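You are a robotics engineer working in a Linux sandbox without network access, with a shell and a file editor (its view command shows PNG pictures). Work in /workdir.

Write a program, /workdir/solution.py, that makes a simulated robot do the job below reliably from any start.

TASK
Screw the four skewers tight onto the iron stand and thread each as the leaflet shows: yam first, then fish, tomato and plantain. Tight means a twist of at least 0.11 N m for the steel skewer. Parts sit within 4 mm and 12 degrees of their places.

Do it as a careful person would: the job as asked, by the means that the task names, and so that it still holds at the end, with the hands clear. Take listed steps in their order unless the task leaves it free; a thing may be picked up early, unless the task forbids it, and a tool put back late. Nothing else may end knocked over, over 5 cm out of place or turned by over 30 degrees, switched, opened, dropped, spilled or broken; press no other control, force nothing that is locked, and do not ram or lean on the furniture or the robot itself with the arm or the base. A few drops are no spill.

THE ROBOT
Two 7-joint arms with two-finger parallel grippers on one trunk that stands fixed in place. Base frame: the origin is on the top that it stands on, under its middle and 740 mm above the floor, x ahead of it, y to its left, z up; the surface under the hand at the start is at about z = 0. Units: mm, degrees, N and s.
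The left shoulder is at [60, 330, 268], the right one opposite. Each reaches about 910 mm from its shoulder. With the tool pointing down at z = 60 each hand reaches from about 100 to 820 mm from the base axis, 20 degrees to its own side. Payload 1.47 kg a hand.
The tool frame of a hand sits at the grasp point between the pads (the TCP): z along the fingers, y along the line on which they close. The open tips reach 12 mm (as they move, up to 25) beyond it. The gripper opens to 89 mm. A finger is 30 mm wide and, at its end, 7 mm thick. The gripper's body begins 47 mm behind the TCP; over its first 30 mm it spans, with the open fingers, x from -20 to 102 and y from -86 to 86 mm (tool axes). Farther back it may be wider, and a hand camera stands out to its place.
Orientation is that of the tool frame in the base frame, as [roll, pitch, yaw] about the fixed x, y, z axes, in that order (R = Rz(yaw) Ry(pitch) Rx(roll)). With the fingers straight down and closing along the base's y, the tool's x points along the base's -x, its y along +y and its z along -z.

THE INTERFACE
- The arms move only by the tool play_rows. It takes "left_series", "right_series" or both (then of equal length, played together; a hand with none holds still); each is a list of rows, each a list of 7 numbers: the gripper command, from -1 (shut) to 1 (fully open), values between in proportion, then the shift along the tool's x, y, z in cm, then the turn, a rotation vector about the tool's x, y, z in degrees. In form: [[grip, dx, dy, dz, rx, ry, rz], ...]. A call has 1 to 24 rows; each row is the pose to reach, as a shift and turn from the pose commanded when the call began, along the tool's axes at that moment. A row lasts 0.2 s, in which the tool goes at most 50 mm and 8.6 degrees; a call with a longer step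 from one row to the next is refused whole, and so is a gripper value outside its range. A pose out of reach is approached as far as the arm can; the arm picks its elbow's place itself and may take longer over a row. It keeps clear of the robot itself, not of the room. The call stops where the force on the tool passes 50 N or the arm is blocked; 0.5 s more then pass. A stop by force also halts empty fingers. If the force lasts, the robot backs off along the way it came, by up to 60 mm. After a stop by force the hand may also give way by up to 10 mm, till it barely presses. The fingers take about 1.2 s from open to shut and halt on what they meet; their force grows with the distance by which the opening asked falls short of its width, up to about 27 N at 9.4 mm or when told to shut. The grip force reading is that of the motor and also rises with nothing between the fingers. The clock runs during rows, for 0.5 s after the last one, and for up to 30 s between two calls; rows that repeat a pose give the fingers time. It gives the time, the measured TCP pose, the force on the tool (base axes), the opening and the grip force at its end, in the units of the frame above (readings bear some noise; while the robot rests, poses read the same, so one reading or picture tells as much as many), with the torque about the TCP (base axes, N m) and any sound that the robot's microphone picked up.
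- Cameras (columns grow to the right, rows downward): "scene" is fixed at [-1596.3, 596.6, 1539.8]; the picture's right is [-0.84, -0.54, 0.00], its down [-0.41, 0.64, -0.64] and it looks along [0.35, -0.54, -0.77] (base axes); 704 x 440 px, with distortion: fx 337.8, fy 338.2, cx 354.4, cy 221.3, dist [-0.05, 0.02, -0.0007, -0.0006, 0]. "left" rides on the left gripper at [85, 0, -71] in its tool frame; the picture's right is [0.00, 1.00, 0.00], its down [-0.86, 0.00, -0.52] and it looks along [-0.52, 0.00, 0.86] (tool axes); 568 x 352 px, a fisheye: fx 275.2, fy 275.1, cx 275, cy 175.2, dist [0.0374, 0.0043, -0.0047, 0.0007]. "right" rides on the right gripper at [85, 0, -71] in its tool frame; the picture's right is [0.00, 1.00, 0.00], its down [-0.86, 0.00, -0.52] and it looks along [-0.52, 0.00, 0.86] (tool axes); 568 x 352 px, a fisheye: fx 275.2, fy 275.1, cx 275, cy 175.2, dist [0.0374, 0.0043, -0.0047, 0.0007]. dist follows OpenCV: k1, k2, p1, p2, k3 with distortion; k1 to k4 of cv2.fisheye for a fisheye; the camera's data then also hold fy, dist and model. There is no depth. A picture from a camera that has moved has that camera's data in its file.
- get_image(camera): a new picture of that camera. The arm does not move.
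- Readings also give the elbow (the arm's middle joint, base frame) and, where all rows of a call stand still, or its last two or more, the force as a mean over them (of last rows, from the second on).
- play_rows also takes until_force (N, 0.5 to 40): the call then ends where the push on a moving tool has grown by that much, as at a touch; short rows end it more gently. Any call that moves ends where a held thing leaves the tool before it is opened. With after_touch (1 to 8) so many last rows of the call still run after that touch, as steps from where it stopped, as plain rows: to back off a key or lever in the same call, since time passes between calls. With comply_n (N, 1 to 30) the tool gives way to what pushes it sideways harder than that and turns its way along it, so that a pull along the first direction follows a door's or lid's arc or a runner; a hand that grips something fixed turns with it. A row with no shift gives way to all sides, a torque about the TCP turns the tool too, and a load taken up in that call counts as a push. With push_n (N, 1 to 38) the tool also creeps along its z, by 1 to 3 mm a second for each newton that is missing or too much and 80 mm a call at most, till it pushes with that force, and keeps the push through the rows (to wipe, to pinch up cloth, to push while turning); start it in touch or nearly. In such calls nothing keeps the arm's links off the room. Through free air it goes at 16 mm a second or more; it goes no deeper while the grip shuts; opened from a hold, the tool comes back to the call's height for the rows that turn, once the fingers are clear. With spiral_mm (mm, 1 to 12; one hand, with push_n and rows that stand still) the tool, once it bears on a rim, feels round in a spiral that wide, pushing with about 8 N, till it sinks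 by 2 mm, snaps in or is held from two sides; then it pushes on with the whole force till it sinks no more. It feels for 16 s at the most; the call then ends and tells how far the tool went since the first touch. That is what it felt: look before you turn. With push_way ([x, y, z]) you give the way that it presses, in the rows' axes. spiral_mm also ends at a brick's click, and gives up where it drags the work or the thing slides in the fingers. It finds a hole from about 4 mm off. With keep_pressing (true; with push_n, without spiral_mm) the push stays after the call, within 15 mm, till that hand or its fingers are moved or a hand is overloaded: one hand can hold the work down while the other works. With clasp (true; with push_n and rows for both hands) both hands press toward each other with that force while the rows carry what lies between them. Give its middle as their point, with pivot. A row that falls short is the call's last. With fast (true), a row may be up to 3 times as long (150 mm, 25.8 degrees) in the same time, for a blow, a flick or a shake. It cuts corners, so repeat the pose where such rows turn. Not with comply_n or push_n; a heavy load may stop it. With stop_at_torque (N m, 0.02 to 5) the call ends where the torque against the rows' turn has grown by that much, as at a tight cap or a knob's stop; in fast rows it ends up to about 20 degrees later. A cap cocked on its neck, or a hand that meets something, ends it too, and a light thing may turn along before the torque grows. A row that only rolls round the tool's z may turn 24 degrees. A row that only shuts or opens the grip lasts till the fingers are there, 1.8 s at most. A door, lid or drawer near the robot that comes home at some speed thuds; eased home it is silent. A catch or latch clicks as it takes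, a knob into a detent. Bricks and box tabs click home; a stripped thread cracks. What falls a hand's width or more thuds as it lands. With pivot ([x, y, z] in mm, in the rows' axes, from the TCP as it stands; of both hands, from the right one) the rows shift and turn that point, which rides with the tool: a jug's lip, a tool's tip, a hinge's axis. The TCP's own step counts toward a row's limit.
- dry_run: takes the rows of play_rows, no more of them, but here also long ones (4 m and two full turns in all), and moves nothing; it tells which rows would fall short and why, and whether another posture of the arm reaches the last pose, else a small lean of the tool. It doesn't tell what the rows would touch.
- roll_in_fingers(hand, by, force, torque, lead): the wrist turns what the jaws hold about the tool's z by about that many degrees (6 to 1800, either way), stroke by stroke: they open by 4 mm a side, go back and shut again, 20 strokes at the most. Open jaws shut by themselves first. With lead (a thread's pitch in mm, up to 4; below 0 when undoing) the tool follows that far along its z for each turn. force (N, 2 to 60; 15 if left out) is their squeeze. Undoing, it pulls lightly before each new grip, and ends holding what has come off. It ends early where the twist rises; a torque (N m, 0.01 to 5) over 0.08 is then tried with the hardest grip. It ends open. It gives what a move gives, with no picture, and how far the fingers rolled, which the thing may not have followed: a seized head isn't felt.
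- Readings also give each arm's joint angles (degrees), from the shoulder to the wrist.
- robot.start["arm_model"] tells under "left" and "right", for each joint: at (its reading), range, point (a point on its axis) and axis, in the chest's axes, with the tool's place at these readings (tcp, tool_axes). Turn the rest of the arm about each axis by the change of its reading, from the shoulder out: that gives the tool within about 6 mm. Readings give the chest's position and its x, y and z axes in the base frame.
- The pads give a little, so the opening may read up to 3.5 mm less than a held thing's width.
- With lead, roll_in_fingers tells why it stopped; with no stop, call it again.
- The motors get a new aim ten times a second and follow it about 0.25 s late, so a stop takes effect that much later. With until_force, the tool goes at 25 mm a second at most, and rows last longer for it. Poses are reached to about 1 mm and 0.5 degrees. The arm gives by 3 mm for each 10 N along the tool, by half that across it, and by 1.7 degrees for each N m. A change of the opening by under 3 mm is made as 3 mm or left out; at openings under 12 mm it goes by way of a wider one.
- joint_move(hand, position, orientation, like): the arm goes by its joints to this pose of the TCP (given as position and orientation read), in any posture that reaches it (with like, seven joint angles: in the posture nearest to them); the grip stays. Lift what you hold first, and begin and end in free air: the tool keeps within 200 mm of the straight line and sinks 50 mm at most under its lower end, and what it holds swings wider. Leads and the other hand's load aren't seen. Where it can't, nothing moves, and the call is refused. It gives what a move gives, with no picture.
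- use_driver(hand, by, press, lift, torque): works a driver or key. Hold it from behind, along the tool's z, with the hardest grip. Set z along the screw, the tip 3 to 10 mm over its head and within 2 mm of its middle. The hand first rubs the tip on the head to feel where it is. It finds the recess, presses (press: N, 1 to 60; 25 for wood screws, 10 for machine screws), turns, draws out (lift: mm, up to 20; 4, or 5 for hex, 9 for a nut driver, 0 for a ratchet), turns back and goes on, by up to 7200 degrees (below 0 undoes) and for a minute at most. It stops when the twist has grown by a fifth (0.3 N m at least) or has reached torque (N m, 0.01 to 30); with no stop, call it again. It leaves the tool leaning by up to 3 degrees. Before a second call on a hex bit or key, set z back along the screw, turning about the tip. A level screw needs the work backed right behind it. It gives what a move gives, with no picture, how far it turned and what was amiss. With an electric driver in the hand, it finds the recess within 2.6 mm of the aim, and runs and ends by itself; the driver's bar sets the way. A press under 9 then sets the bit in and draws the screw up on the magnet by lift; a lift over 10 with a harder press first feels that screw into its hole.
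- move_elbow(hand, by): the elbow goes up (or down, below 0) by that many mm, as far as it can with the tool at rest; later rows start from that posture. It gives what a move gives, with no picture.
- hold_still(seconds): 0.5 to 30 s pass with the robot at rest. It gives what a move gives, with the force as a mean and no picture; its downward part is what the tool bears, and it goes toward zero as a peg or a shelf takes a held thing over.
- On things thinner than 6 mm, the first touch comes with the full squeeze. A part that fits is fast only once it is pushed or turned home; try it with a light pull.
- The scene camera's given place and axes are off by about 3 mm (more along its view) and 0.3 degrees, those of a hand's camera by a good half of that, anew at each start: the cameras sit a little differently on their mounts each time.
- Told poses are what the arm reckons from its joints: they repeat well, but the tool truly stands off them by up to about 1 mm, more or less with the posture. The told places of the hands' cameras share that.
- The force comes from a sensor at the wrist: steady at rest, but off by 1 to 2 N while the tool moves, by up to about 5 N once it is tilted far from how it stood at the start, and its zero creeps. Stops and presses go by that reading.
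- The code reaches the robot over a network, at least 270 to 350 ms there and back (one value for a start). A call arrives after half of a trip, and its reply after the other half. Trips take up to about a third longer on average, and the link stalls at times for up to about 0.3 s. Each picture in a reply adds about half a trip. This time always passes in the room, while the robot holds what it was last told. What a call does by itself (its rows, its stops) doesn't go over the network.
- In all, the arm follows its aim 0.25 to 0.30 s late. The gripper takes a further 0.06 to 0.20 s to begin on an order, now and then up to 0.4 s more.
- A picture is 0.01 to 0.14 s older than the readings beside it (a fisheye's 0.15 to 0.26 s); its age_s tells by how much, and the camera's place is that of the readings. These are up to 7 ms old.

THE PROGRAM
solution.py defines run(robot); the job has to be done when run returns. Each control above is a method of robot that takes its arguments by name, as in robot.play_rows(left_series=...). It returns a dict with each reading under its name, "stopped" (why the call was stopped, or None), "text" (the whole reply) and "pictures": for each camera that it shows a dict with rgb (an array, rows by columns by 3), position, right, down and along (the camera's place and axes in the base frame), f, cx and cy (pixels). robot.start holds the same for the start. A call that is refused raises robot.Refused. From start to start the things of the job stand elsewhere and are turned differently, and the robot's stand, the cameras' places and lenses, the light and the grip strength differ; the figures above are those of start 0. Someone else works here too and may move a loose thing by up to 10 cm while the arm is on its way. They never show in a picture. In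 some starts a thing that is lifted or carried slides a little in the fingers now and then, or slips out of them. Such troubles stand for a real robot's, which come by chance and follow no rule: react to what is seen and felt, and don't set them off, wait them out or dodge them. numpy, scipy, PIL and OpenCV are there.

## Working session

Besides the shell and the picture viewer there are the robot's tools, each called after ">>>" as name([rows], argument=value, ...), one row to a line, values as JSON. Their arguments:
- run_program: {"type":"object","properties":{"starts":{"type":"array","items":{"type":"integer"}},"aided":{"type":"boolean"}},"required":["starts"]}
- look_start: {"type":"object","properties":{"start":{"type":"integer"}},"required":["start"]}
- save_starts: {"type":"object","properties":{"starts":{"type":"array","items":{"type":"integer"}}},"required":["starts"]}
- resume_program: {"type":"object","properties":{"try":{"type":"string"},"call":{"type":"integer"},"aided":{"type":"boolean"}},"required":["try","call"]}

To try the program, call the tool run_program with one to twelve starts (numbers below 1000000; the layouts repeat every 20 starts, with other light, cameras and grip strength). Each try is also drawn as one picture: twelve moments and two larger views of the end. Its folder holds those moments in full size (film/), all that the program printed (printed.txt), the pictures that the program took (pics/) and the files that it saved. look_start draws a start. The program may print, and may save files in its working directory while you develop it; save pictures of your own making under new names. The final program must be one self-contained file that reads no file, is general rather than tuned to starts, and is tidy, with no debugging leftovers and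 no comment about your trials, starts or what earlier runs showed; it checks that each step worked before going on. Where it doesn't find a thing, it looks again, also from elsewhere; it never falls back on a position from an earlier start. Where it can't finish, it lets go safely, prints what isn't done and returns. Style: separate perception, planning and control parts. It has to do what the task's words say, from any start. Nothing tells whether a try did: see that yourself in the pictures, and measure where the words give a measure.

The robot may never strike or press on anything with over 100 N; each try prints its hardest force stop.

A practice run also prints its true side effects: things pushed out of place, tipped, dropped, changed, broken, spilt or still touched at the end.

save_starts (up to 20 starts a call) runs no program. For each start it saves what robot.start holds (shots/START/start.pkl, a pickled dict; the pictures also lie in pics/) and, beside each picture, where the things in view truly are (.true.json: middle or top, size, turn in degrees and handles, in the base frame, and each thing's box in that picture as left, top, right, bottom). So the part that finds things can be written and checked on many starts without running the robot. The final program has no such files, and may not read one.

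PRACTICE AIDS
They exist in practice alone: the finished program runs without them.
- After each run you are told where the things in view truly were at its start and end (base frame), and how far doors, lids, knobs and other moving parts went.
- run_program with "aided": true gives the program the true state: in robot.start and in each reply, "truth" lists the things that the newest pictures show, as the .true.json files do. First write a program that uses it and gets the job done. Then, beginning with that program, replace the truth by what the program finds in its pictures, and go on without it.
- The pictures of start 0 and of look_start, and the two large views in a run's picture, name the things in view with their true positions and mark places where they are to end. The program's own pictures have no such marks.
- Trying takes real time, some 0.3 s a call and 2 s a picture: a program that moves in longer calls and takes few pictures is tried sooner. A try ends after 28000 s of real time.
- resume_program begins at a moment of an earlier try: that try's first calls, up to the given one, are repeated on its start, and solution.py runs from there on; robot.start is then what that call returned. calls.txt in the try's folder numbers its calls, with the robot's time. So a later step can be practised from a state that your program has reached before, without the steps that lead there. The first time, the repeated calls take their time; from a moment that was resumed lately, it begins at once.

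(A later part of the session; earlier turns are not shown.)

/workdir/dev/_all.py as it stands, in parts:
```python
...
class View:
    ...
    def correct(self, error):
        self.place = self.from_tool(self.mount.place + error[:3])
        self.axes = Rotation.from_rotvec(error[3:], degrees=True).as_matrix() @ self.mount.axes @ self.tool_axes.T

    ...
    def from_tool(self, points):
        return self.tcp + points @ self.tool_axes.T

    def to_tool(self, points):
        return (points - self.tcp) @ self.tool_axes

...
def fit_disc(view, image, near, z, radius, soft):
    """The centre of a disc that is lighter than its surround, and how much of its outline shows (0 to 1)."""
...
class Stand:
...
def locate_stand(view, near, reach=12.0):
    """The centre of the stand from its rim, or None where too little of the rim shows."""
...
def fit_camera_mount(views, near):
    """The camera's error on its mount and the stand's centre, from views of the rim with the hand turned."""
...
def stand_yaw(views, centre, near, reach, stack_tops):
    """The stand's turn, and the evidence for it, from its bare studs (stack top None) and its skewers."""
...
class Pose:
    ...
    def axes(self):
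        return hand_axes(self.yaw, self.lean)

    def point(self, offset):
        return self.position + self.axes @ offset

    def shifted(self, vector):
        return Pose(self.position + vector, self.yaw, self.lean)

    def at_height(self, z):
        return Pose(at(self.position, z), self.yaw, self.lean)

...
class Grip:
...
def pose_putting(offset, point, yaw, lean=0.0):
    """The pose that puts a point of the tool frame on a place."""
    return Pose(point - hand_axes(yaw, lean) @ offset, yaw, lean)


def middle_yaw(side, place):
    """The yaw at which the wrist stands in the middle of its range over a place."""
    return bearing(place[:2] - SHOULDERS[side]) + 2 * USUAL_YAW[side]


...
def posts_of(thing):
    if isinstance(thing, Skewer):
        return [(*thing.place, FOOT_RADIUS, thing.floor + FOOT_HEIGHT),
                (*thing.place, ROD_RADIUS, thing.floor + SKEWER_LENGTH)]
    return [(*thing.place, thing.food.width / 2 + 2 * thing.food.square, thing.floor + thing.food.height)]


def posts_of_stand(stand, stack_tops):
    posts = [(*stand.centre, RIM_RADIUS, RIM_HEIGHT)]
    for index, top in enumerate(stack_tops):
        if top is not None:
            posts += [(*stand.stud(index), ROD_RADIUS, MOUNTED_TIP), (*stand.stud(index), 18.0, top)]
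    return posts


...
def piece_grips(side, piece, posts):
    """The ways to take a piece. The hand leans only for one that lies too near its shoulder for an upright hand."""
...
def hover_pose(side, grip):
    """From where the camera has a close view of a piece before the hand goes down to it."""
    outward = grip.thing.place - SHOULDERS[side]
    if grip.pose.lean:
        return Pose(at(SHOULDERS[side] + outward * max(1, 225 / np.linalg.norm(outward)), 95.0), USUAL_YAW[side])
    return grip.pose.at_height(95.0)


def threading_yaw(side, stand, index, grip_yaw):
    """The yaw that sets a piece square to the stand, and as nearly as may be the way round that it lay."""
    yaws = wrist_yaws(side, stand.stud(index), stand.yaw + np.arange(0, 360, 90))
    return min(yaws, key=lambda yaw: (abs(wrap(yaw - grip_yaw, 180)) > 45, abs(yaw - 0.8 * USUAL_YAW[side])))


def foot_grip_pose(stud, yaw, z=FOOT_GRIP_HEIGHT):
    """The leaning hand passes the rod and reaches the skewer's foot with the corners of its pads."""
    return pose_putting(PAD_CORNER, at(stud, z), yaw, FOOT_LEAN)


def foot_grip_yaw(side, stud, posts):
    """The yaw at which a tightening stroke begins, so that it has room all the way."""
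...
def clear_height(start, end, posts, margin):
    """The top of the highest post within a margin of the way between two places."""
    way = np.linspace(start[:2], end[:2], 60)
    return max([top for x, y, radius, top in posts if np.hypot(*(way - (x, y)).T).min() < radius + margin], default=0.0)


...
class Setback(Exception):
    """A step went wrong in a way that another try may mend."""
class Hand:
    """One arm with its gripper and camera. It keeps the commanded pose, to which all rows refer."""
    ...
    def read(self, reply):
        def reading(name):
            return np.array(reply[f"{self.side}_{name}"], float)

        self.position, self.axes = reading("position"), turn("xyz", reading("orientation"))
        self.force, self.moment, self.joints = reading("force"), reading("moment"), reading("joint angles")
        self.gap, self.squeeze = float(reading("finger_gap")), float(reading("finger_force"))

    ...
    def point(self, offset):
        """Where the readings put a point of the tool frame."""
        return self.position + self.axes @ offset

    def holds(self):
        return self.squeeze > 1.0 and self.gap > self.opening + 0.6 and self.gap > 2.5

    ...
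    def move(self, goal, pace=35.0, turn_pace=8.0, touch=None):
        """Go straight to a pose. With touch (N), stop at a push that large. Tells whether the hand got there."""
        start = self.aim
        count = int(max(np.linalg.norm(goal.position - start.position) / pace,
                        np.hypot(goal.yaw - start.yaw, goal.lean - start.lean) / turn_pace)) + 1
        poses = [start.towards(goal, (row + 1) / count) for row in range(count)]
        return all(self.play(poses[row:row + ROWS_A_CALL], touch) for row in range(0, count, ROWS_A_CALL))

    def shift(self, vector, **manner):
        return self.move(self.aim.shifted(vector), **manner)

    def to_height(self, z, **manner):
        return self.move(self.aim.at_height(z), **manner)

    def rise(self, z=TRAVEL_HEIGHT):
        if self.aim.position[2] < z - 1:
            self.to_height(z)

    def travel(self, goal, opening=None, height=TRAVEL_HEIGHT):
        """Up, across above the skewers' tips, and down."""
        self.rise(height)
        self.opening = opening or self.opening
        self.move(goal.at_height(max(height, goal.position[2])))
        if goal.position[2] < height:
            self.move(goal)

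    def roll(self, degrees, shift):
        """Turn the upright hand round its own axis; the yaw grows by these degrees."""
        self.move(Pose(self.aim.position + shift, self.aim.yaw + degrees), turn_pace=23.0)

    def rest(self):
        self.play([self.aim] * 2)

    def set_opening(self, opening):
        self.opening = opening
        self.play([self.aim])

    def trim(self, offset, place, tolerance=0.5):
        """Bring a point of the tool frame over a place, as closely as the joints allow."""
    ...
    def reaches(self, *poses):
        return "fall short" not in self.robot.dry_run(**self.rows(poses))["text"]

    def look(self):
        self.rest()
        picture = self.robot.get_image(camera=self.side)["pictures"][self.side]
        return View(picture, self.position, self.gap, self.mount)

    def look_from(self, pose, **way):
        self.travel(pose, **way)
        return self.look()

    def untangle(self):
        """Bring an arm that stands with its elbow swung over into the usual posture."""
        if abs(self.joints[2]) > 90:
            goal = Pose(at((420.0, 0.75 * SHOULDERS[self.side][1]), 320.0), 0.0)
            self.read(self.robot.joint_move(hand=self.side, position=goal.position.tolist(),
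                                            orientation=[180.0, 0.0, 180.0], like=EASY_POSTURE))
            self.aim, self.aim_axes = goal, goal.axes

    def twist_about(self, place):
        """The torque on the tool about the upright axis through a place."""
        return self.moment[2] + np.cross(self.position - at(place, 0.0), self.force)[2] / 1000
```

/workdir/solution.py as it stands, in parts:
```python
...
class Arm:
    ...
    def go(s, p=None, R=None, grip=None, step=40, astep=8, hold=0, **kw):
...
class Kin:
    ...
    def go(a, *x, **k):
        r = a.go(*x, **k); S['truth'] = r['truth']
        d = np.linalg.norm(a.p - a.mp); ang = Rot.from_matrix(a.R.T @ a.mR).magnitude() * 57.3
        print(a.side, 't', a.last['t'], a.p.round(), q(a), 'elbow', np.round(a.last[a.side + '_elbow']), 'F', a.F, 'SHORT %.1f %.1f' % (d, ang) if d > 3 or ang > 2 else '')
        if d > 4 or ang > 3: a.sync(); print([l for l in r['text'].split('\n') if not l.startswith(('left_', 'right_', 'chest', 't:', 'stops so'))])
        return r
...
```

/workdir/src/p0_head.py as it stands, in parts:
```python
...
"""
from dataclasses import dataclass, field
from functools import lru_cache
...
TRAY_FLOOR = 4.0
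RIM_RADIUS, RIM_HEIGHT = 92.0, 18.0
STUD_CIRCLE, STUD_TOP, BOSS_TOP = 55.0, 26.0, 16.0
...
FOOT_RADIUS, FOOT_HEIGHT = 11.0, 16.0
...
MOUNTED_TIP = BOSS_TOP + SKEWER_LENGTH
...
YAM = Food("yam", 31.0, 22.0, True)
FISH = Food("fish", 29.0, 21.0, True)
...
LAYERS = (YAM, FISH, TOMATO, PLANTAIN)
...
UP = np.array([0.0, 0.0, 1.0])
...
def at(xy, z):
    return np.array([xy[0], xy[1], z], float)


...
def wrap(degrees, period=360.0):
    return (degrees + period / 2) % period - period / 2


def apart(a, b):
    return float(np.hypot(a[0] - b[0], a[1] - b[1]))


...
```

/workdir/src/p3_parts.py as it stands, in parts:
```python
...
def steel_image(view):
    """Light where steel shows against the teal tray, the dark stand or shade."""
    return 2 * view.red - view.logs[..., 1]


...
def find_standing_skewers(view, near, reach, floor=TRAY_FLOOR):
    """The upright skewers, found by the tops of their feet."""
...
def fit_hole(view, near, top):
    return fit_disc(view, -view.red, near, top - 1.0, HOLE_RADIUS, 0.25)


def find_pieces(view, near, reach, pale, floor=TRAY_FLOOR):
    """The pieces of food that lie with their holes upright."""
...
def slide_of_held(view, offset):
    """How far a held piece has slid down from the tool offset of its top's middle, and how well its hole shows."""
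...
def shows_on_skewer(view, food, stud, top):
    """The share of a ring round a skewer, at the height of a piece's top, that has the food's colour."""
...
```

```bash
cd /workdir; cat > src/p6_job.py <<'E'
# ======================================================================================
# The job
# ======================================================================================

TRIES = 5
TIGHT, SURELY_TIGHT = 0.11, 0.15
ROD_OPENING, ROD_GRIP_HEIGHT = 28.0, 91.0
LOWEST_OVER_SKEWER = MOUNTED_TIP - 40.0

SURVEY_HEIGHT = 240.0
SURVEY_PLACES = {"left": [(330, 160), (330, 30)], "right": [(330, -390), (330, -270), (330, -110)]}
SECOND_SURVEY_PLACES = {"left": [(270, 250), (270, 120), (270, -10), (360, 60)],
                        "right": [(300, -480), (280, -350), (280, -220), (360, -300)]}
PARKING = {"left": Pose(np.array([330.0, 350.0, 260.0]), 90.0), "right": Pose(np.array([330.0, -520.0, 260.0]), -90.0)}


def ground_in_sight(view):
    """The middle of the ground that a camera sees past the fingers."""
    return view.from_tool(np.array([-20.0, 0.0, 0.0]))[:2]


def merged(things):
    """One of each thing that several views show: the one seen best."""
    kept = []
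    for thing in sorted(things, key=lambda thing: -thing.quality):
        if all(apart(thing.place, other.place) > 16 for other in kept):
            kept.append(thing)
    return kept


def nearest(things, place, within):
    return min((thing for thing in things if apart(thing.place, place) < within),
               key=lambda thing: apart(thing.place, place), default=None)


class Job:
    def __init__(self, robot):
        self.hands = {side: Hand(robot, side) for side in SHOULDERS}
        self.stands = {}
        self.loose = []
        self.pale = {}
        self.stacks = [None] * 4
        self.twists = [0.0] * 4
        self.refused = []
        self.taken_at = {}
        self.free_places = []

    # ---- what is known -----------------------------------------------------------------

    def stack_tops(self):
        return [None if stack is None else BOSS_TOP + FOOT_HEIGHT + sum(food.height for food in stack)
                for stack in self.stacks]

    def posts(self, hand, but=None):
        return posts_of_stand(self.stands[hand.side], self.stack_tops()) + [
            post for thing in self.loose if thing is not but for post in posts_of(thing)]

    def skewers(self):
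        return [thing for thing in self.loose if isinstance(thing, Skewer)]

    def pieces(self, food):
        return [thing for thing in self.loose if isinstance(thing, Piece) and thing.food is food]

    def side_of(self, place):
        return "left" if place[1] > self.stands["right"].centre[1] else "right"

    def use(self, side):
        """The hand of this side, with the other one out of its way."""
        self.park(self.hands[OTHER_SIDE[side]])
        return self.hands[side]

    def park(self, hand):
        if apart(hand.aim.position, PARKING[hand.side].position) > 5:
            hand.travel(PARKING[hand.side], height=SURVEY_HEIGHT)

    # ---- looking -----------------------------------------------------------------------

    def survey_views(self, hand, again=False):
        places, yaw = (SECOND_SURVEY_PLACES, 0.0) if again else (SURVEY_PLACES, USUAL_YAW[hand.side])
        poses = [Pose(at(place, SURVEY_HEIGHT), yaw) for place in places[hand.side]]
        for pose in poses:
            pose.yaw = middle_yaw(hand.side, pose.position) + np.clip(yaw - middle_yaw(hand.side, pose.position), -160, 160)
        return [hand.look_from(pose, opening=FULL_OPENING) for pose in poses]

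    def things_in(self, view, near, reach, side):
        found = find_pieces(view, near, reach, self.pale[side])
        if None in self.stacks:
            found += find_standing_skewers(view, near, reach)
        centre = self.stands[side].centre
        return [thing for thing in found if apart(thing.place, centre) > RIM_RADIUS + 5]

    def take_stock(self, side, views):
        """Replace what is known of the loose things on one side of the stand by what these views show."""
        found = merged(thing for view in views for thing in self.things_in(view, ground_in_sight(view), 220, side))
        self.loose = [thing for thing in self.loose if self.side_of(thing.place) != side]
        self.loose += [thing for thing in found if self.side_of(thing.place) == side]

    def survey(self, side, again=False):
        hand = self.use(side)
        self.take_stock(side, self.survey_views(hand) + (self.survey_views(hand, True) if again else []))

    def find_stand(self, hand, views):
        for again in (False, True):
            views = self.survey_views(hand, True) if again else views
            for view in reversed(views):
                centre = locate_stand(view, ground_in_sight(view), 180.0)
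                if centre is not None:
                    return centre
        raise Setback("the stand is nowhere to be seen")

    def calibrate(self, hand, near):
        """Measure the camera's seat on the hand, and the stand as this hand reckons it."""
        usual = USUAL_YAW[hand.side]
        for low in (130.0, 150.0, 170.0):
            stations = ((low + 90, usual), (low, 1.94 * usual), (low, usual), (low, 0.0))
            views = [hand.look_from(Pose(at(near, z), yaw), height=z) for z, yaw in stations]
            fit = fit_camera_mount(views, near)
            if fit is not None:
                hand.mount.error, centre = fit
                self.stands[hand.side] = Stand(centre, stand_yaw(views, centre, 0.0, 45.0, self.stack_tops())[0])
                return
            near = self.find_stand(hand, views)
        raise Setback(f"the {hand.side} camera shows no clear rim of the stand")

    def first_look(self):
        for hand in self.hands.values():
            hand.untangle()
        views, centre = {}, None
        for side in ("right", "left"):
            hand = self.use(side)
            views[side] = self.survey_views(hand)
            centre = self.find_stand(hand, views[side]) if centre is None else centre
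            self.calibrate(hand, centre)
            for view in views[side]:
                view.correct(hand.mount.error)

        def pinkness(side):
            self.pale[side] = YAM
            self.take_stock(side, views[side])
            return np.median([piece.pinkness for piece in self.pieces(YAM) if self.side_of(piece.place) == side] or [0])

        self.pale[max(views, key=pinkness)] = FISH
        for side in views:
            self.take_stock(side, views[side])

    def sight_stand(self, hand, height=TRAVEL_HEIGHT):
        """Measure the stand afresh from over its middle, following it if it has been moved."""
        stand = self.stands[hand.side]
        for attempt in range(4):
            poses = [Pose(at(stand.centre, height + 20 * attempt), share * USUAL_YAW[hand.side]) for share in (0.2, 1.0)]
            views = [hand.look_from(pose, height=height) for pose in poses]
            centres = [centre for centre in (locate_stand(view, stand.centre, 130.0) for view in views)
                       if centre is not None]
            if not centres:
                continue
            moved, stand.centre = apart(np.mean(centres, 0), stand.centre), np.mean(centres, 0)
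            if moved < 10 and len(centres) == 2:
                stand.yaw = stand_yaw(views, stand.centre, stand.yaw, 44.0, self.stack_tops())[0]
                return
        raise Setback("the stand doesn't show clearly")

    def stand_is_in_place(self, hand, view):
        stand = self.stands[hand.side]
        centre = locate_stand(view, stand.centre)
        return centre is not None and apart(centre, stand.centre) < 2.0

    def confirm(self, hand, thing):
        """Look at a thing from above it. Tells whether it is still there; if not, the side is surveyed again."""
        found = self.things_in(hand.look(), thing.place, 90, hand.side)
        self.loose += [other for other in found if nearest(self.loose, other.place, 16) is None]
        match = nearest([other for other in found if type(other) is type(thing)], thing.place, 6)
        if match is None:
            print("A part is no longer where it was seen; looking for it again.")
            self.survey(hand.side)
            return False
        vars(thing).update(vars(match))
        return True

    # ---- skewers -----------------------------------------------------------------------

    def take_skewer(self, hand):
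        """Grip the skewer nearest to the stand by its rod. Gives the tool offset of its foot's underside."""
        for _ in range(TRIES):
            if not self.skewers():
                self.survey(hand.side, again=True)
            skewer = nearest(self.skewers(), self.stands[hand.side].centre, np.inf)
            if skewer is None:
                break
            hand.travel(Pose(at(skewer.place, 175.0), USUAL_YAW[hand.side]), opening=ROD_OPENING)
            if self.confirm(hand, skewer):
                return self.grip_rod(hand, skewer)
        raise Setback("no loose skewer is in sight")

    def grip_rod(self, hand, skewer):
        hand.move(Pose(at(skewer.place, 160.0), hand.aim.yaw))
        if not hand.to_height(skewer.floor + ROD_GRIP_HEIGHT, pace=5, touch=4.0):
            raise Setback("the fingers met something on their way down to a skewer")
        hand.trim(np.zeros(3), skewer.place, 0.7)
        hand.set_opening(0.0)
        view = hand.look()
        if not hand.holds():
            raise Setback("the fingers missed the skewer")
        self.loose.remove(skewer)
        self.taken_at[hand.side] = hand.aim
        centre, quality = fit_disc(view, steel_image(view), skewer.place, skewer.floor + FOOT_HEIGHT, FOOT_RADIUS, 0.25)
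        place = (centre + skewer.place) / 2 if quality > 0.5 else skewer.place
        return view.to_tool(at(place, skewer.floor)) * [1, 0, 1]

    def feel_down(self, hand, foot, place):
        """Lower a held skewer at a place till it touches; gives the height of its foot there."""
        hand.rise(STUD_TOP + 14 + foot[2])
        if not hand.move(pose_putting(foot, at(place, STUD_TOP + 11), hand.aim.yaw), pace=5, touch=4.0):
            return hand.point(foot)[2]
        hand.trim(foot, place)
        hand.to_height(BOSS_TOP - 2 + foot[2], pace=2, touch=2.5)
        if not hand.holds():
            raise Setback("the skewer slipped out of the fingers")
        return hand.point(foot)[2]

    def seat_skewer(self, hand, index, foot):
        """Carry a held skewer to a stud and set its foot over the thread."""
        stand, engaged = self.stands[hand.side], BOSS_TOP + 5.5
        height = max(175.0, clear_height(hand.position, stand.stud(index), self.posts(hand), 20.0) + foot[2] + 20)
        view = hand.look_from(pose_putting(foot, at(stand.stud(index), 70.0), USUAL_YAW[hand.side]), height=height)
        if not hand.holds():
            raise Setback("the skewer slipped out of the fingers")
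        if not self.stand_is_in_place(hand, view):
            self.sight_stand(hand, 250.0)
            hand.travel(pose_putting(foot, at(stand.stud(index), 70.0), USUAL_YAW[hand.side]), height=250.0)
        stud = stand.stud(index)
        if self.feel_down(hand, foot, stud) < engaged:
            return
        # Well off the stud's middle the foot rests on its top, which shows how far the rod has slid in the fingers.
        foot = foot + [0, 0, np.clip(self.feel_down(hand, foot, stud + (6.0, 0.0)) - STUD_TOP, 0, 25)]
        if not any(self.feel_down(hand, foot, stud + 1.2 * nudge) < engaged for nudge in NUDGES):
            raise Setback("the skewer's foot doesn't go over the stud")

    def spin_down(self, hand, index, strokes):
        """Run a seated skewer down its thread by the rod, yielding to its side forces between the strokes."""
        stud = self.stands[hand.side].stud(index)
        if hand.holds():
            stud = (stud + hand.position[:2]) / 2
            hand.set_opening(16.0)
            del self.taken_at[hand.side]
        else:
            hand.travel(Pose(at(stud, 175.0), USUAL_YAW[hand.side]), opening=16.0)
        if not hand.move(Pose(at(stud, MOUNTED_TIP - 31), USUAL_YAW[hand.side]), pace=5, touch=4.0):
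            hand.to_height(max(hand.aim.position[2], MOUNTED_TIP - 31) + 3)
        free = hand.force
        hand.roll(middle_yaw(hand.side, stud) + 130 - hand.aim.yaw, np.zeros(3))
        for stroke in range(strokes):
            hand.set_opening(0.0)
            if not hand.holds():
                raise Setback("the skewer isn't between the fingers")
            push = hand.force - free
            hand.roll(-260.0, np.zeros(3))
            push = np.clip(push + hand.force - free, -8, 8)
            hand.set_opening(16.0)
            hand.roll(260.0 if stroke < strokes - 1 else USUAL_YAW[hand.side] - hand.aim.yaw, at(0.15 * push, -0.5))

    def turn_foot(self, hand, stud, steps):
        """One tightening stroke with a fresh grip on the foot; gives the greatest twist that it met."""
        start = hand.twist_about(stud)
        hand.set_opening(0.0)
        if hand.gap < 2 * FOOT_RADIUS - 5:
            raise Setback("the fingers missed the skewer's foot")
        twists = []
        for step in steps:
            hand.move(pose_putting(PAD_CORNER, hand.aim.point(PAD_CORNER), hand.aim.yaw - step, FOOT_LEAN), turn_pace=2.5)
            twists.append(hand.twist_about(stud))
        hand.set_opening(FOOT_OPENING)
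        zeros = start + (hand.twist_about(stud) - start) * np.cumsum(steps) / sum(steps)
        return float(np.max(twists - zeros))

    def tighten(self, hand, index):
        """The rod is too thin to carry the twist, so the leaning hand takes the foot. Gives the twist reached."""
        stud = self.stands[hand.side].stud(index)
        others = [post for post in self.posts(hand)[1:] if apart(post, stud) > 5]
        yaw = foot_grip_yaw(hand.side, stud, others)
        hand.rise(185.0)
        hand.opening = FOOT_OPENING
        hand.move(foot_grip_pose(stud, yaw, 165.0))
        hand.move(foot_grip_pose(stud, yaw, 45.0), pace=20)
        twists = []
        try:
            for grip in range(7):
                if not hand.move(foot_grip_pose(stud, yaw), pace=5, touch=None if grip else 6.0):
                    raise Setback("the hand met something on its way to the skewer's foot")
                hand.trim(PAD_CORNER, stud, 0.8)
                loose = max(twists, default=0.0) < 0.06 and grip != 1
                twists.append(self.turn_foot(hand, stud, [FOOT_STROKE] if loose else [4.0] * 3))
                if grip and max(twists[1:]) >= SURELY_TIGHT or grip == 3 and max(twists) < 0.06:
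                    break
        finally:
            hand.set_opening(FOOT_OPENING)
            hand.shift(150.0 * UP)
            hand.move(Pose(at(stud, 200.0), USUAL_YAW[hand.side]))
        return max(twists)

    def mount(self, index):
        hand = self.use("left")
        if self.stacks[index] is None:
            self.seat_skewer(hand, index, self.take_skewer(hand))
            self.stacks[index] = []
            self.spin_down(hand, index, 6)
        else:
            self.sight_stand(hand)
            self.spin_down(hand, index, 3)
        self.twists[index] = self.tighten(hand, index)
        self.sight_stand(hand)
        if self.twists[index] < TIGHT:
            raise Setback(f"the skewer takes only {self.twists[index]:.2f} N m")

    # ---- food --------------------------------------------------------------------------

    def best_grip(self, hand, pieces):
        grips = [grip for piece in pieces for grip in piece_grips(hand.side, piece, self.posts(hand, but=piece))]
        for grip in sorted(grips, key=lambda grip: -grip.merit):
            if not any(apart(grip.pose.position, pose.position) < 4 and abs(grip.pose.yaw - pose.yaw) < 40
                       and grip.pose.lean == pose.lean for pose in self.refused):
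                return grip
        return None

    def approach_piece(self, food):
        """Bring a hand over the piece of this food that is best to take; gives the hand and its grip."""
        for _ in range(2 * TRIES):
            if not self.pieces(food):
                for side in SHOULDERS:
                    self.survey(side, again=True)
            if not self.pieces(food):
                raise Setback(f"no loose {food.name} is in sight")
            hand = self.use(self.side_of(self.pieces(food)[0].place))
            grip = self.best_grip(hand, self.pieces(food))
            if grip is None:
                break
            hand.travel(hover_pose(hand.side, grip), opening=grip.opening)
            if not self.confirm(hand, grip.thing):
                continue
            closer = self.best_grip(hand, [grip.thing])
            if closer is None or abs(closer.pose.yaw - grip.pose.yaw) > 20 or closer.pose.lean != grip.pose.lean:
                continue
            if closer.pose.lean or hand.reaches(closer.pose.at_height(60.0), closer.pose):
                return hand, closer
            self.refused += [Pose(closer.pose.position, yaw) for yaw in np.arange(-360.0, 361.0, 60.0)]
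        raise Setback(f"the hand finds no way to take a piece of {food.name}")

    def close_gently(self, hand, food):
        """Close in steps till the pads press with a few newtons, which leaves no dent."""
        first = food.width - 3
        for opening in ([first + 3] if food is FISH else []) + [first, first - 1, first - 2]:
            if hand.opening - opening < 3:
                hand.set_opening(opening + 7)
            hand.set_opening(opening)
            if hand.squeeze > 2.5:
                return
        raise Setback(f"the fingers closed on no {food.name}")

    def grip_piece(self, hand, grip):
        """Go down round a piece and take it. Gives the tool offset of its top's middle."""
        piece, low = grip.thing, grip.pose.position[2]
        hand.opening = grip.opening
        if grip.pose.lean:
            hand.travel(grip.pose.at_height(low + 35))
        else:
            hand.move(grip.pose.at_height(low + 35))
        hand.trim(PAD_MIDDLE, piece.place, 1.0)
        if not hand.to_height(low, pace=5, touch=4.0):
            if hand.position[2] > low + 8:
                self.refused.append(grip.pose)
                raise Setback(f"the fingers met something on their way down to the {piece.food.name}")
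            hand.shift(1.5 * UP)
        self.close_gently(hand, piece.food)
        self.loose.remove(piece)
        self.taken_at[hand.side] = hand.aim
        view, top = hand.look(), piece.floor + piece.food.height
        expected = view.from_tool(view.to_tool(at(piece.place, top)) * [1, 0, 1])
        hole, quality = fit_hole(view, expected, top)
        if quality < 0.55:
            raise Setback(f"the hole of the gripped {piece.food.name} doesn't show")
        place = (hole + piece.place) / 2 if apart(hole, expected) < 2 else hole
        return view.to_tool(at(place, top)) * [1, 0, 1]

    def set_down(self, hand, pose):
        """Lower what the hand holds till it stands or the hand is at this pose, and let go."""
        hand.move(pose.shifted(25.0 * UP))
        hand.move(pose.shifted(-1.0 * UP), pace=4, touch=3.0)
        hand.set_opening(hand.gap + 14)
        del self.taken_at[hand.side]
        hand.rise()

    def bring_within_reach(self, hand, grip):
        """Move a piece that only a leaning hand can take to a place where another one lay."""
        piece = grip.thing
        places = [place for place in self.free_places if nearest(self.loose, place, 45) is None
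                  and self.side_of(place) == hand.side and apart(place, SHOULDERS[hand.side]) > 225]
        if not places:
            raise Setback(f"there is no free place for the {piece.food.name}")
        place = min(places, key=lambda place: apart(place, piece.place))
        self.grip_piece(hand, grip)
        goal = hand.aim.shifted(at(place - piece.place, TRAY_FLOOR - piece.floor))
        hand.travel(goal.shifted(40.0 * UP), height=goal.position[2] + 40)
        self.set_down(hand, goal)
        self.loose.append(replace(piece, place=place, floor=TRAY_FLOOR))

    def take_piece(self, food):
        hand, grip = self.approach_piece(food)
        if grip.pose.lean:
            self.bring_within_reach(hand, grip)
            return self.take_piece(food)
        hole = self.grip_piece(hand, grip)
        if grip.thing.floor == TRAY_FLOOR:
            self.free_places.append(grip.thing.place)
        return hand, hole

    def lower_over_tip(self, hand, underside, release):
        """Lower a held piece round the rod. Tells whether the tip went into its hole."""
        free = hand.force
        for _ in range(6):
            if hand.to_height(release, pace=5, touch=2.5):
                return True
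            push, depth = hand.force - free, MOUNTED_TIP - hand.point(underside)[2]
            if push[2] > 1.5 and not 7 < depth < 18:
                break
            hand.shift(at(np.clip(0.4 * push[:2], -1, 1), 0.0))
        return depth >= 18

    def slip_on(self, hand, index, food, hole):
        """Carry a held piece to a skewer, lower it round the rod as far as the hand can follow, and let go."""
        stand = self.stands[hand.side]
        yaw = threading_yaw(hand.side, stand, index, hand.aim.yaw)
        view = hand.look_from(pose_putting(hole, at(stand.stud(index), 0.0), yaw).at_height(TRAVEL_HEIGHT))
        if not hand.holds():
            raise Setback(f"the {food.name} slipped out of the fingers")
        slide, quality = slide_of_held(view, hole)
        underside = hole + [0, 0, food.height + (np.clip(slide, 0, 16) if quality > 0.5 else 0)]
        if not self.stand_is_in_place(hand, view):
            self.sight_stand(hand)
            yaw = threading_yaw(hand.side, stand, index, yaw)
        release = max(LOWEST_OVER_SKEWER, self.stack_tops()[index] + 1.5 + underside[2])
        for nudge in NUDGES:
            place = stand.stud(index) + 2.5 * nudge
            hand.move(pose_putting(underside, at(place, MOUNTED_TIP + 8), yaw), pace=15)
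            hand.trim(underside, place, 0.7)
            if self.lower_over_tip(hand, underside, release):
                hand.set_opening(food.width + 9)
                del self.taken_at[hand.side]
                hand.rest()
                return
            hand.rise(MOUNTED_TIP + 8 + underside[2])
        raise Setback(f"the {food.name} doesn't go over the skewer's tip")

    def sits_on_skewer(self, hand, index, food):
        stud, top = self.stands[hand.side].stud(index), self.stack_tops()[index] + food.height
        return any(shows_on_skewer(hand.look_from(Pose(at(stud, TRAVEL_HEIGHT), yaw)), food, stud, top) > 0.62
                   for yaw in (hand.aim.yaw, 0.2 * USUAL_YAW[hand.side]))

    def thread(self, index, food):
        hand, hole = self.take_piece(food)
        self.slip_on(hand, index, food, hole)
        if not self.sits_on_skewer(hand, index, food):
            raise Setback(f"the {food.name} doesn't show on its skewer")
        self.stacks[index].append(food)

    # ---- the whole ---------------------------------------------------------------------

    def free_hands(self):
        """Put what a hand still holds back where it was taken, open the fingers and lift the hands."""
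        for hand in self.hands.values():
            pose = self.taken_at.get(hand.side)
            if pose is not None and hand.holds():
                hand.travel(pose.shifted(25.0 * UP), height=250.0)
                self.set_down(hand, pose)
            self.taken_at.pop(hand.side, None)
            if hand.aim.position[2] < TRAVEL_HEIGHT:
                hand.set_opening(max(hand.opening, hand.gap + 10 * hand.holds()))
                hand.rise()

    def persist(self, step, *arguments):
        """Try a step till it works, looking round afresh after each setback. Tells whether it worked."""
        for attempt in range(TRIES):
            try:
                if attempt:
                    self.free_hands()
                    for side in self.pale:
                        self.survey(side)
                step(*arguments)
                return True
            except Setback as setback:
                print(f"Setback: {setback}.")
        return False

    def thread_layer(self, food):
        below = list(LAYERS[:LAYERS.index(food)])
        side = self.side_of(self.pieces(food)[0].place) if self.pieces(food) else "left"
        self.persist(lambda: self.sight_stand(self.use(side)))
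        for index in MOUNTING_ORDER:
            if self.stacks[index] == below:
                self.persist(self.thread, index, food)

    def work(self):
        if not self.persist(self.first_look):
            return
        for index in MOUNTING_ORDER:
            self.persist(self.mount, index)
        for food in LAYERS:
            self.thread_layer(food)

    def leave(self):
        self.free_hands()
        for hand in self.hands.values():
            self.park(hand)

    def undone(self):
        for number, index in enumerate(MOUNTING_ORDER, 1):
            stack = self.stacks[index]
            if stack is None:
                yield f"skewer {number} is not on the stand"
                continue
            if self.twists[index] < TIGHT:
                yield f"skewer {number} is not tight"
            if len(stack) < len(LAYERS):
                yield f"skewer {number} lacks " + ", ".join(food.name for food in LAYERS[len(stack):])


def run(robot):
    job = Job(robot)
    for part in (job.work, job.leave):
        try:
            part()
        except (Setback, robot.Refused) as trouble:
            print(f"Stopped: {trouble}.")
    undone = list(job.undone())
    twists = ", ".join(f"{job.twists[index]:.2f}" for index in MOUNTING_ORDER)
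    print("Not done: " + "; ".join(undone) + "." if undone else f"Done. The skewers took {twists} N m.")
E
sed -i 's/^from dataclasses import dataclass, field/from dataclasses import dataclass, field, replace/' src/p0_head.py
cat > dev/harness.py <<'E'


# ---------------- development harness (never in the final program) ----------------
import json as _json, time as _time, traceback as _tb, builtins as _b
_LOG = open('log.txt', 'w'); _META = []; _S = {'truth': None, 't': 0, 'n': 0, 'ctx': []}
np.set_printoptions(suppress=True, precision=1, linewidth=200)
def _log(*a): _b.print('%6.1f #%d' % (_S['t'], _S['n']), *a, file=_LOG, flush=True)
def print(*a): _log('PRINT', *a); _b.print(*a)
class _Robot:
    def __init__(s, r): s.r = r; s.start = r.start; s.Refused = r.Refused; _S['truth'] = r.start.get('truth')
    def __getattr__(s, n):
        f = getattr(s.r, n)
        def call(**k):
            _S['n'] += 1
            r = f(**k); _S['t'] = r.get('t', _S['t']); _S['truth'] = r.get('truth', _S['truth'])
            if r.get('stopped') and 'as much' not in r['stopped']: _log('STOP', r['stopped'][:120])
            for l in r['text'].split('\n'):
                if 'heard' in l or 'out of reach' in l or 'fall short' in l: _log('TEXT', l[:200])
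            return r
        return call
def _short(x):
    if isinstance(x, Hand): return x.side
    if isinstance(x, Food): return x.name
    if isinstance(x, Grip): return 'Grip(%s %s lean %d open %d)' % (_short(x.thing), round(x.pose.yaw), x.pose.lean, x.opening)
    if isinstance(x, Piece): return '%s@%s/%.0f q%.2f' % (x.food.name, x.place, x.yaw, x.quality) + ('' if x.floor == 4 else ' floor %.1f' % x.floor)
    if isinstance(x, Skewer): return 'sk@%s q%.2f' % (x.place, x.quality)
    if isinstance(x, Pose): return 'Pose(%s %.0f %.0f)' % (x.position, x.yaw, x.lean)
    if isinstance(x, View): return 'view'
    if isinstance(x, (tuple, list)): return '(' + ', '.join(_short(y) for y in x) + ')'
    if isinstance(x, float): return '%.2f' % x
    return str(x)
def _trace(owner, name, after=None, quiet=False):
    f = getattr(owner, name) if isinstance(owner, type) else owner[name]
    def g(*a, **k):
        _S['ctx'].append(name)
        try: r = f(*a, **k)
        finally: _S['ctx'].pop()
        if not quiet: _log(name, _short(a[1:]), '->', _short(r), after(*a) if after else '')
        return r
    setattr(owner, name, g) if isinstance(owner, type) else owner.__setitem__(name, g)
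def _true(n): return [t for t in _S['truth'] or [] if n in t['name']]
def _stand(job, hand, *a):
    s = job.stands[hand.side]; t = _true('stand')
    return '%s %.2f' % (s.centre, s.yaw) + (' err %s %.1f' % (s.centre - t[0]['centre'][:2], wrap(s.yaw - t[0]['yaw'], 90)) if t else '') + (' mount %s' % hand.mount.error if a and not np.isscalar(a[0]) else '')
def _state(job, hand, *a): return 'pos %s F %s gap %.1f sq %.1f q %s' % (hand.position, hand.force, hand.gap, hand.squeeze, hand.joints.round().astype(int))
_look = Hand.look
def _look2(h):
    v = _look(h)
    _META.append(dict(tag=_S['ctx'][-1] if _S['ctx'] else '', side=h.side, p=h.position.tolist(), R=h.axes.tolist(), gap=h.gap, t=_S['t'], n=_S['n'], mount=[h.mount.place.tolist(), h.mount.axes.tolist(), h.mount.error.tolist()], truth=[{k: t.get(k) for k in ('name', 'centre', 'yaw', 'tilt')} for t in _S['truth'] or []]))
    return v
Hand.look = _look2
for _n in ('calibrate', 'sight_stand'): _trace(Job, _n, _stand)
for _n in ('first_look', 'survey'): _trace(Job, _n, lambda j, *a: '%d: %s' % (len(j.loose), _short(sorted(j.loose, key=_short))))
for _n in ('grip_rod', 'feel_down', 'spin_down', 'grip_piece', 'lower_over_tip', 'set_down'): _trace(Job, _n, _state)
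for _n in ('turn_foot', 'tighten', 'confirm', 'stand_is_in_place', 'sits_on_skewer', 'bring_within_reach'): _trace(Job, _n)
for _n in ('survey_views', 'seat_skewer', 'slip_on'): _trace(Job, _n, quiet=True)
for _n in ('slide_of_held', 'shows_on_skewer'): _trace(globals(), _n)
_run = run
def run(robot):
    try: _run(_Robot(robot))
    except Exception: _log(_tb.format_exc()); raise
    finally: _json.dump(_META, open('meta.json', 'w')); _log('END cpu %.0f' % _time.process_time())
E
cat > build.sh <<'E'
#!/bin/bash
# usage: build.sh [extra files appended]
cd /workdir; cat src/p*.py "$@" > solution.py; python3 -c "import ast;ast.parse(open('solution.py').read())"; wc -l solution.py
E
chmod +x build.sh; ./build.sh dev/harness.py; python3 -m pyflakes solution.py 2>&1 | head; tail -c 300 src/p3_parts.py | cat -A | tail -4
```

```text
1409 solution.py
python3.13: No module named pyflakes
    dish = np.percentile(ring_colours(view, stud, [20.0, 24.0], BOSS_TOP)[:, 0], 25)$
    return float(np.mean(colour_match(logs, food) & (logs[:, 0] > dish + 0.5)))$
$
$
```

>>> run_program(starts=[401,409], aided=true)

```text
start 401: the program ran to its end; ended at 1750 s after 1138 calls; force stops 0; side effects: none; picture: runs/018_start401/film.png
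truly, at the start (base frame, mm): iron skewer stand middle [351.0, -168.0, 13.0], turned -90.0 degrees; yam chunk middle [259.0, 152.0, 15.0], turned -90.0 degrees; fish chunk middle [248.0, -362.0, 15.0], turned -90.0 degrees; cherry tomato middle [248.0, -428.0, 17.0], turned -90.0 degrees; plantain chunk middle [323.0, 152.0, 14.0], turned -90.0 degrees; yam chunk middle [259.0, 94.0, 15.0], turned -90.0 degrees; fish chunk middle [306.0, -362.0, 15.0], turned -90.0 degrees; cherry tomato middle [306.0, -428.0, 17.0], turned -90.0 degrees; plantain chunk middle [323.0, 94.0, 14.0], turned -90.0 degrees; yam chunk middle [259.0, 36.0, 15.0], turned -90.0 degrees; fish chunk middle [364.0, -362.0, 15.0], turned -90.0 degrees; cherry tomato middle [364.0, -428.0, 17.0], turned -90.0 degrees; plantain chunk middle [323.0, 36.0, 14.0], turned -90.0 degrees; yam chunk middle [259.0, -22.0, 15.0], turned -90.0 degrees; fish chunk middle [422.0, -362.0, 15.0], turned -90.0 degrees; cherry tomato middle [422.0, -428.0, 17.0], turned -90.0 degrees
truly, at the end (base frame, mm): iron skewer stand middle [350.0, -168.0, 13.0], turned -90.0 degrees; yam chunk middle [390.0, -129.0, 63.0], turned -90.0 degrees; fish chunk middle [389.0, -130.0, 85.0], turned -90.0 degrees; cherry tomato middle [389.0, -129.0, 108.0], turned -91.0 degrees; plantain chunk middle [389.0, -129.0, 42.0], turned -84.0 degrees; yam chunk middle [311.0, -128.0, 43.0], turned -91.0 degrees; fish chunk middle [311.0, -130.0, 65.0], turned -96.0 degrees; cherry tomato middle [311.0, -129.0, 88.0], turned -84.0 degrees; plantain chunk middle [389.0, -206.0, 110.0], turned -108.0 degrees; yam chunk middle [389.0, -208.0, 43.0], turned -89.0 degrees; fish chunk middle [389.0, -208.0, 65.0], turned -90.0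 degrees; cherry tomato middle [389.0, -206.0, 88.0], turned -89.0 degrees; plantain chunk middle [311.0, -206.0, 110.0], turned -108.0 degrees; yam chunk middle [312.0, -207.0, 43.0], turned -83.0 degrees; fish chunk middle [311.0, -207.0, 65.0], turned -88.0 degrees; cherry tomato middle [311.0, -207.0, 88.0], turned -81.0 degrees
Setback: the yam doesn't show on its skewer.
Setback: no loose plantain is in sight.
Setback: no loose plantain is in sight.
Setback: no loose plantain is in sight.
Setback: no loose plantain is in sight.
Setback: no loose plantain is in sight.
Not done: skewer 4 lacks plantain.

start 409: the program ran to its end; ended at 2150 s after 1380 calls; force stops 0; side effects: none; picture: runs/018_start409/film.png
truly, at the start (base frame, mm): iron skewer stand middle [248.0, -93.0, 13.0], turned -83.0 degrees; yam chunk middle [209.0, 252.0, 15.0], turned -90.0 degrees; fish chunk middle [198.0, -262.0, 15.0], turned -90.0 degrees; cherry tomato middle [198.0, -328.0, 17.0], turned -90.0 degrees; plantain chunk middle [273.0, 252.0, 14.0], turned -90.0 degrees; yam chunk middle [209.0, 194.0, 15.0], turned -90.0 degrees; fish chunk middle [256.0, -262.0, 15.0], turned -90.0 degrees; cherry tomato middle [256.0, -328.0, 17.0], turned -90.0 degrees; plantain chunk middle [273.0, 194.0, 14.0], turned -90.0 degrees; yam chunk middle [209.0, 136.0, 15.0], turned -90.0 degrees; fish chunk middle [314.0, -262.0, 15.0], turned -90.0 degrees; cherry tomato middle [314.0, -328.0, 17.0], turned -90.0 degrees; plantain chunk middle [273.0, 136.0, 14.0], turned -90.0 degrees; yam chunk middle [209.0, 78.0, 15.0], turned -90.0 degrees; fish chunk middle [372.0, -262.0, 15.0], turned -90.0 degrees; cherry tomato middle [372.0, -328.0, 17.0],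 turned -90.0 degrees
truly, at the end (base frame, mm): iron skewer stand middle [248.0, -93.0, 13.0], turned -83.0 degrees; yam chunk middle [208.0, 252.0, 15.0], turned -90.0 degrees; fish chunk middle [198.0, -262.0, 15.0], turned -90.0 degrees; cherry tomato middle [198.0, -328.0, 17.0], turned -90.0 degrees; yam chunk middle [205.0, -58.0, 43.0], turned -80.0 degrees; fish chunk middle [205.0, -58.0, 65.0], turned -86.0 degrees; cherry tomato middle [205.0, -58.0, 88.0], turned -84.0 degrees; plantain chunk middle [204.0, -59.0, 110.0], turned -84.0 degrees; yam chunk middle [291.0, -127.0, 43.0], turned -83.0 degrees; fish chunk middle [291.0, -127.0, 65.0], turned -84.0 degrees; cherry tomato middle [290.0, -126.0, 88.0], turned -83.0 degrees; plantain chunk middle [213.0, -136.0, 110.0], turned -84.0 degrees; plantain chunk middle [290.0, -127.0, 110.0], turned -159.0 degrees; steel skewer middle [282.0, -49.0, 78.0], turned -90.0 degrees; steel skewer middle [205.0, -58.0, 78.0], turned -90.0 degrees; steel skewer middle [291.0, -127.0, 78.0], turned -90.0 degrees
s seen; looking for it again.
A part is no longer where it was seen; looking for it again.
A part is no longer where it was seen; looking for it again.
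A part is no longer where it was seen; looking for it again.
A part is no longer where it was seen; looking for it again.
A part is no longer where it was seen; looking for it again.
A part is no longer where it was seen; looking for it again.
Setback: the hand finds no way to take a piece of yam.
A part is no longer where it was seen; looking for it again.
A part is no longer where it was seen; looking for it again.
A part is no longer where it was seen; looking for it again.
A part is no longer where it was seen; looking for it again.
A part is no longer where it was seen; looking for it again.
A part is no longer where it was seen; looking for it again.
A part is no longer where it was seen; looking for it again.
A part is no longer where it was seen; looking for it again.
A part is no longer where it was seen; looking for it again.
A part is no longer where it was seen; looking for it again.
Setback: the hand finds no way to take a piece of yam.
A part is no longer where it was seen; looking for it again.
A part is no longer where it was seen; looking for it again.
A part is no longer where it was seen; looking for it again.
A part is no longer where it was seen; looking for it again.
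A part is no longer where it was seen; looking for it again.
A part is no longer where it was seen; looking for it again.
A part is no longer where it was seen; looking for it again.
A part is no longer where it was seen; looking for it again.
A part is no longer where it was seen; looking for it again.
A part is no longer where it was seen; looking for it again.
Setback: the hand finds no way to take a piece of yam.
A part is no longer where it was seen; looking for it again.
A part is no longer where it was seen; looking for it again.
A part is no longer where it was seen; looking for it again.
A part is no longer where it was seen; looking for it again.
A part is no longer where it was seen; looking for it again.
A part is no longer where it was seen; looking for it again.
A part is no longer where it was seen; looking for it again.
A part is no longer where it was seen; looking for it again.
A part is no longer where it was seen; looking for it again.
A part is no longer where it was seen; looking for it again.
Setback: the hand finds no way to take a piece of yam.
Not done: skewer 4 lacks yam, fish, tomato, plantain.
```

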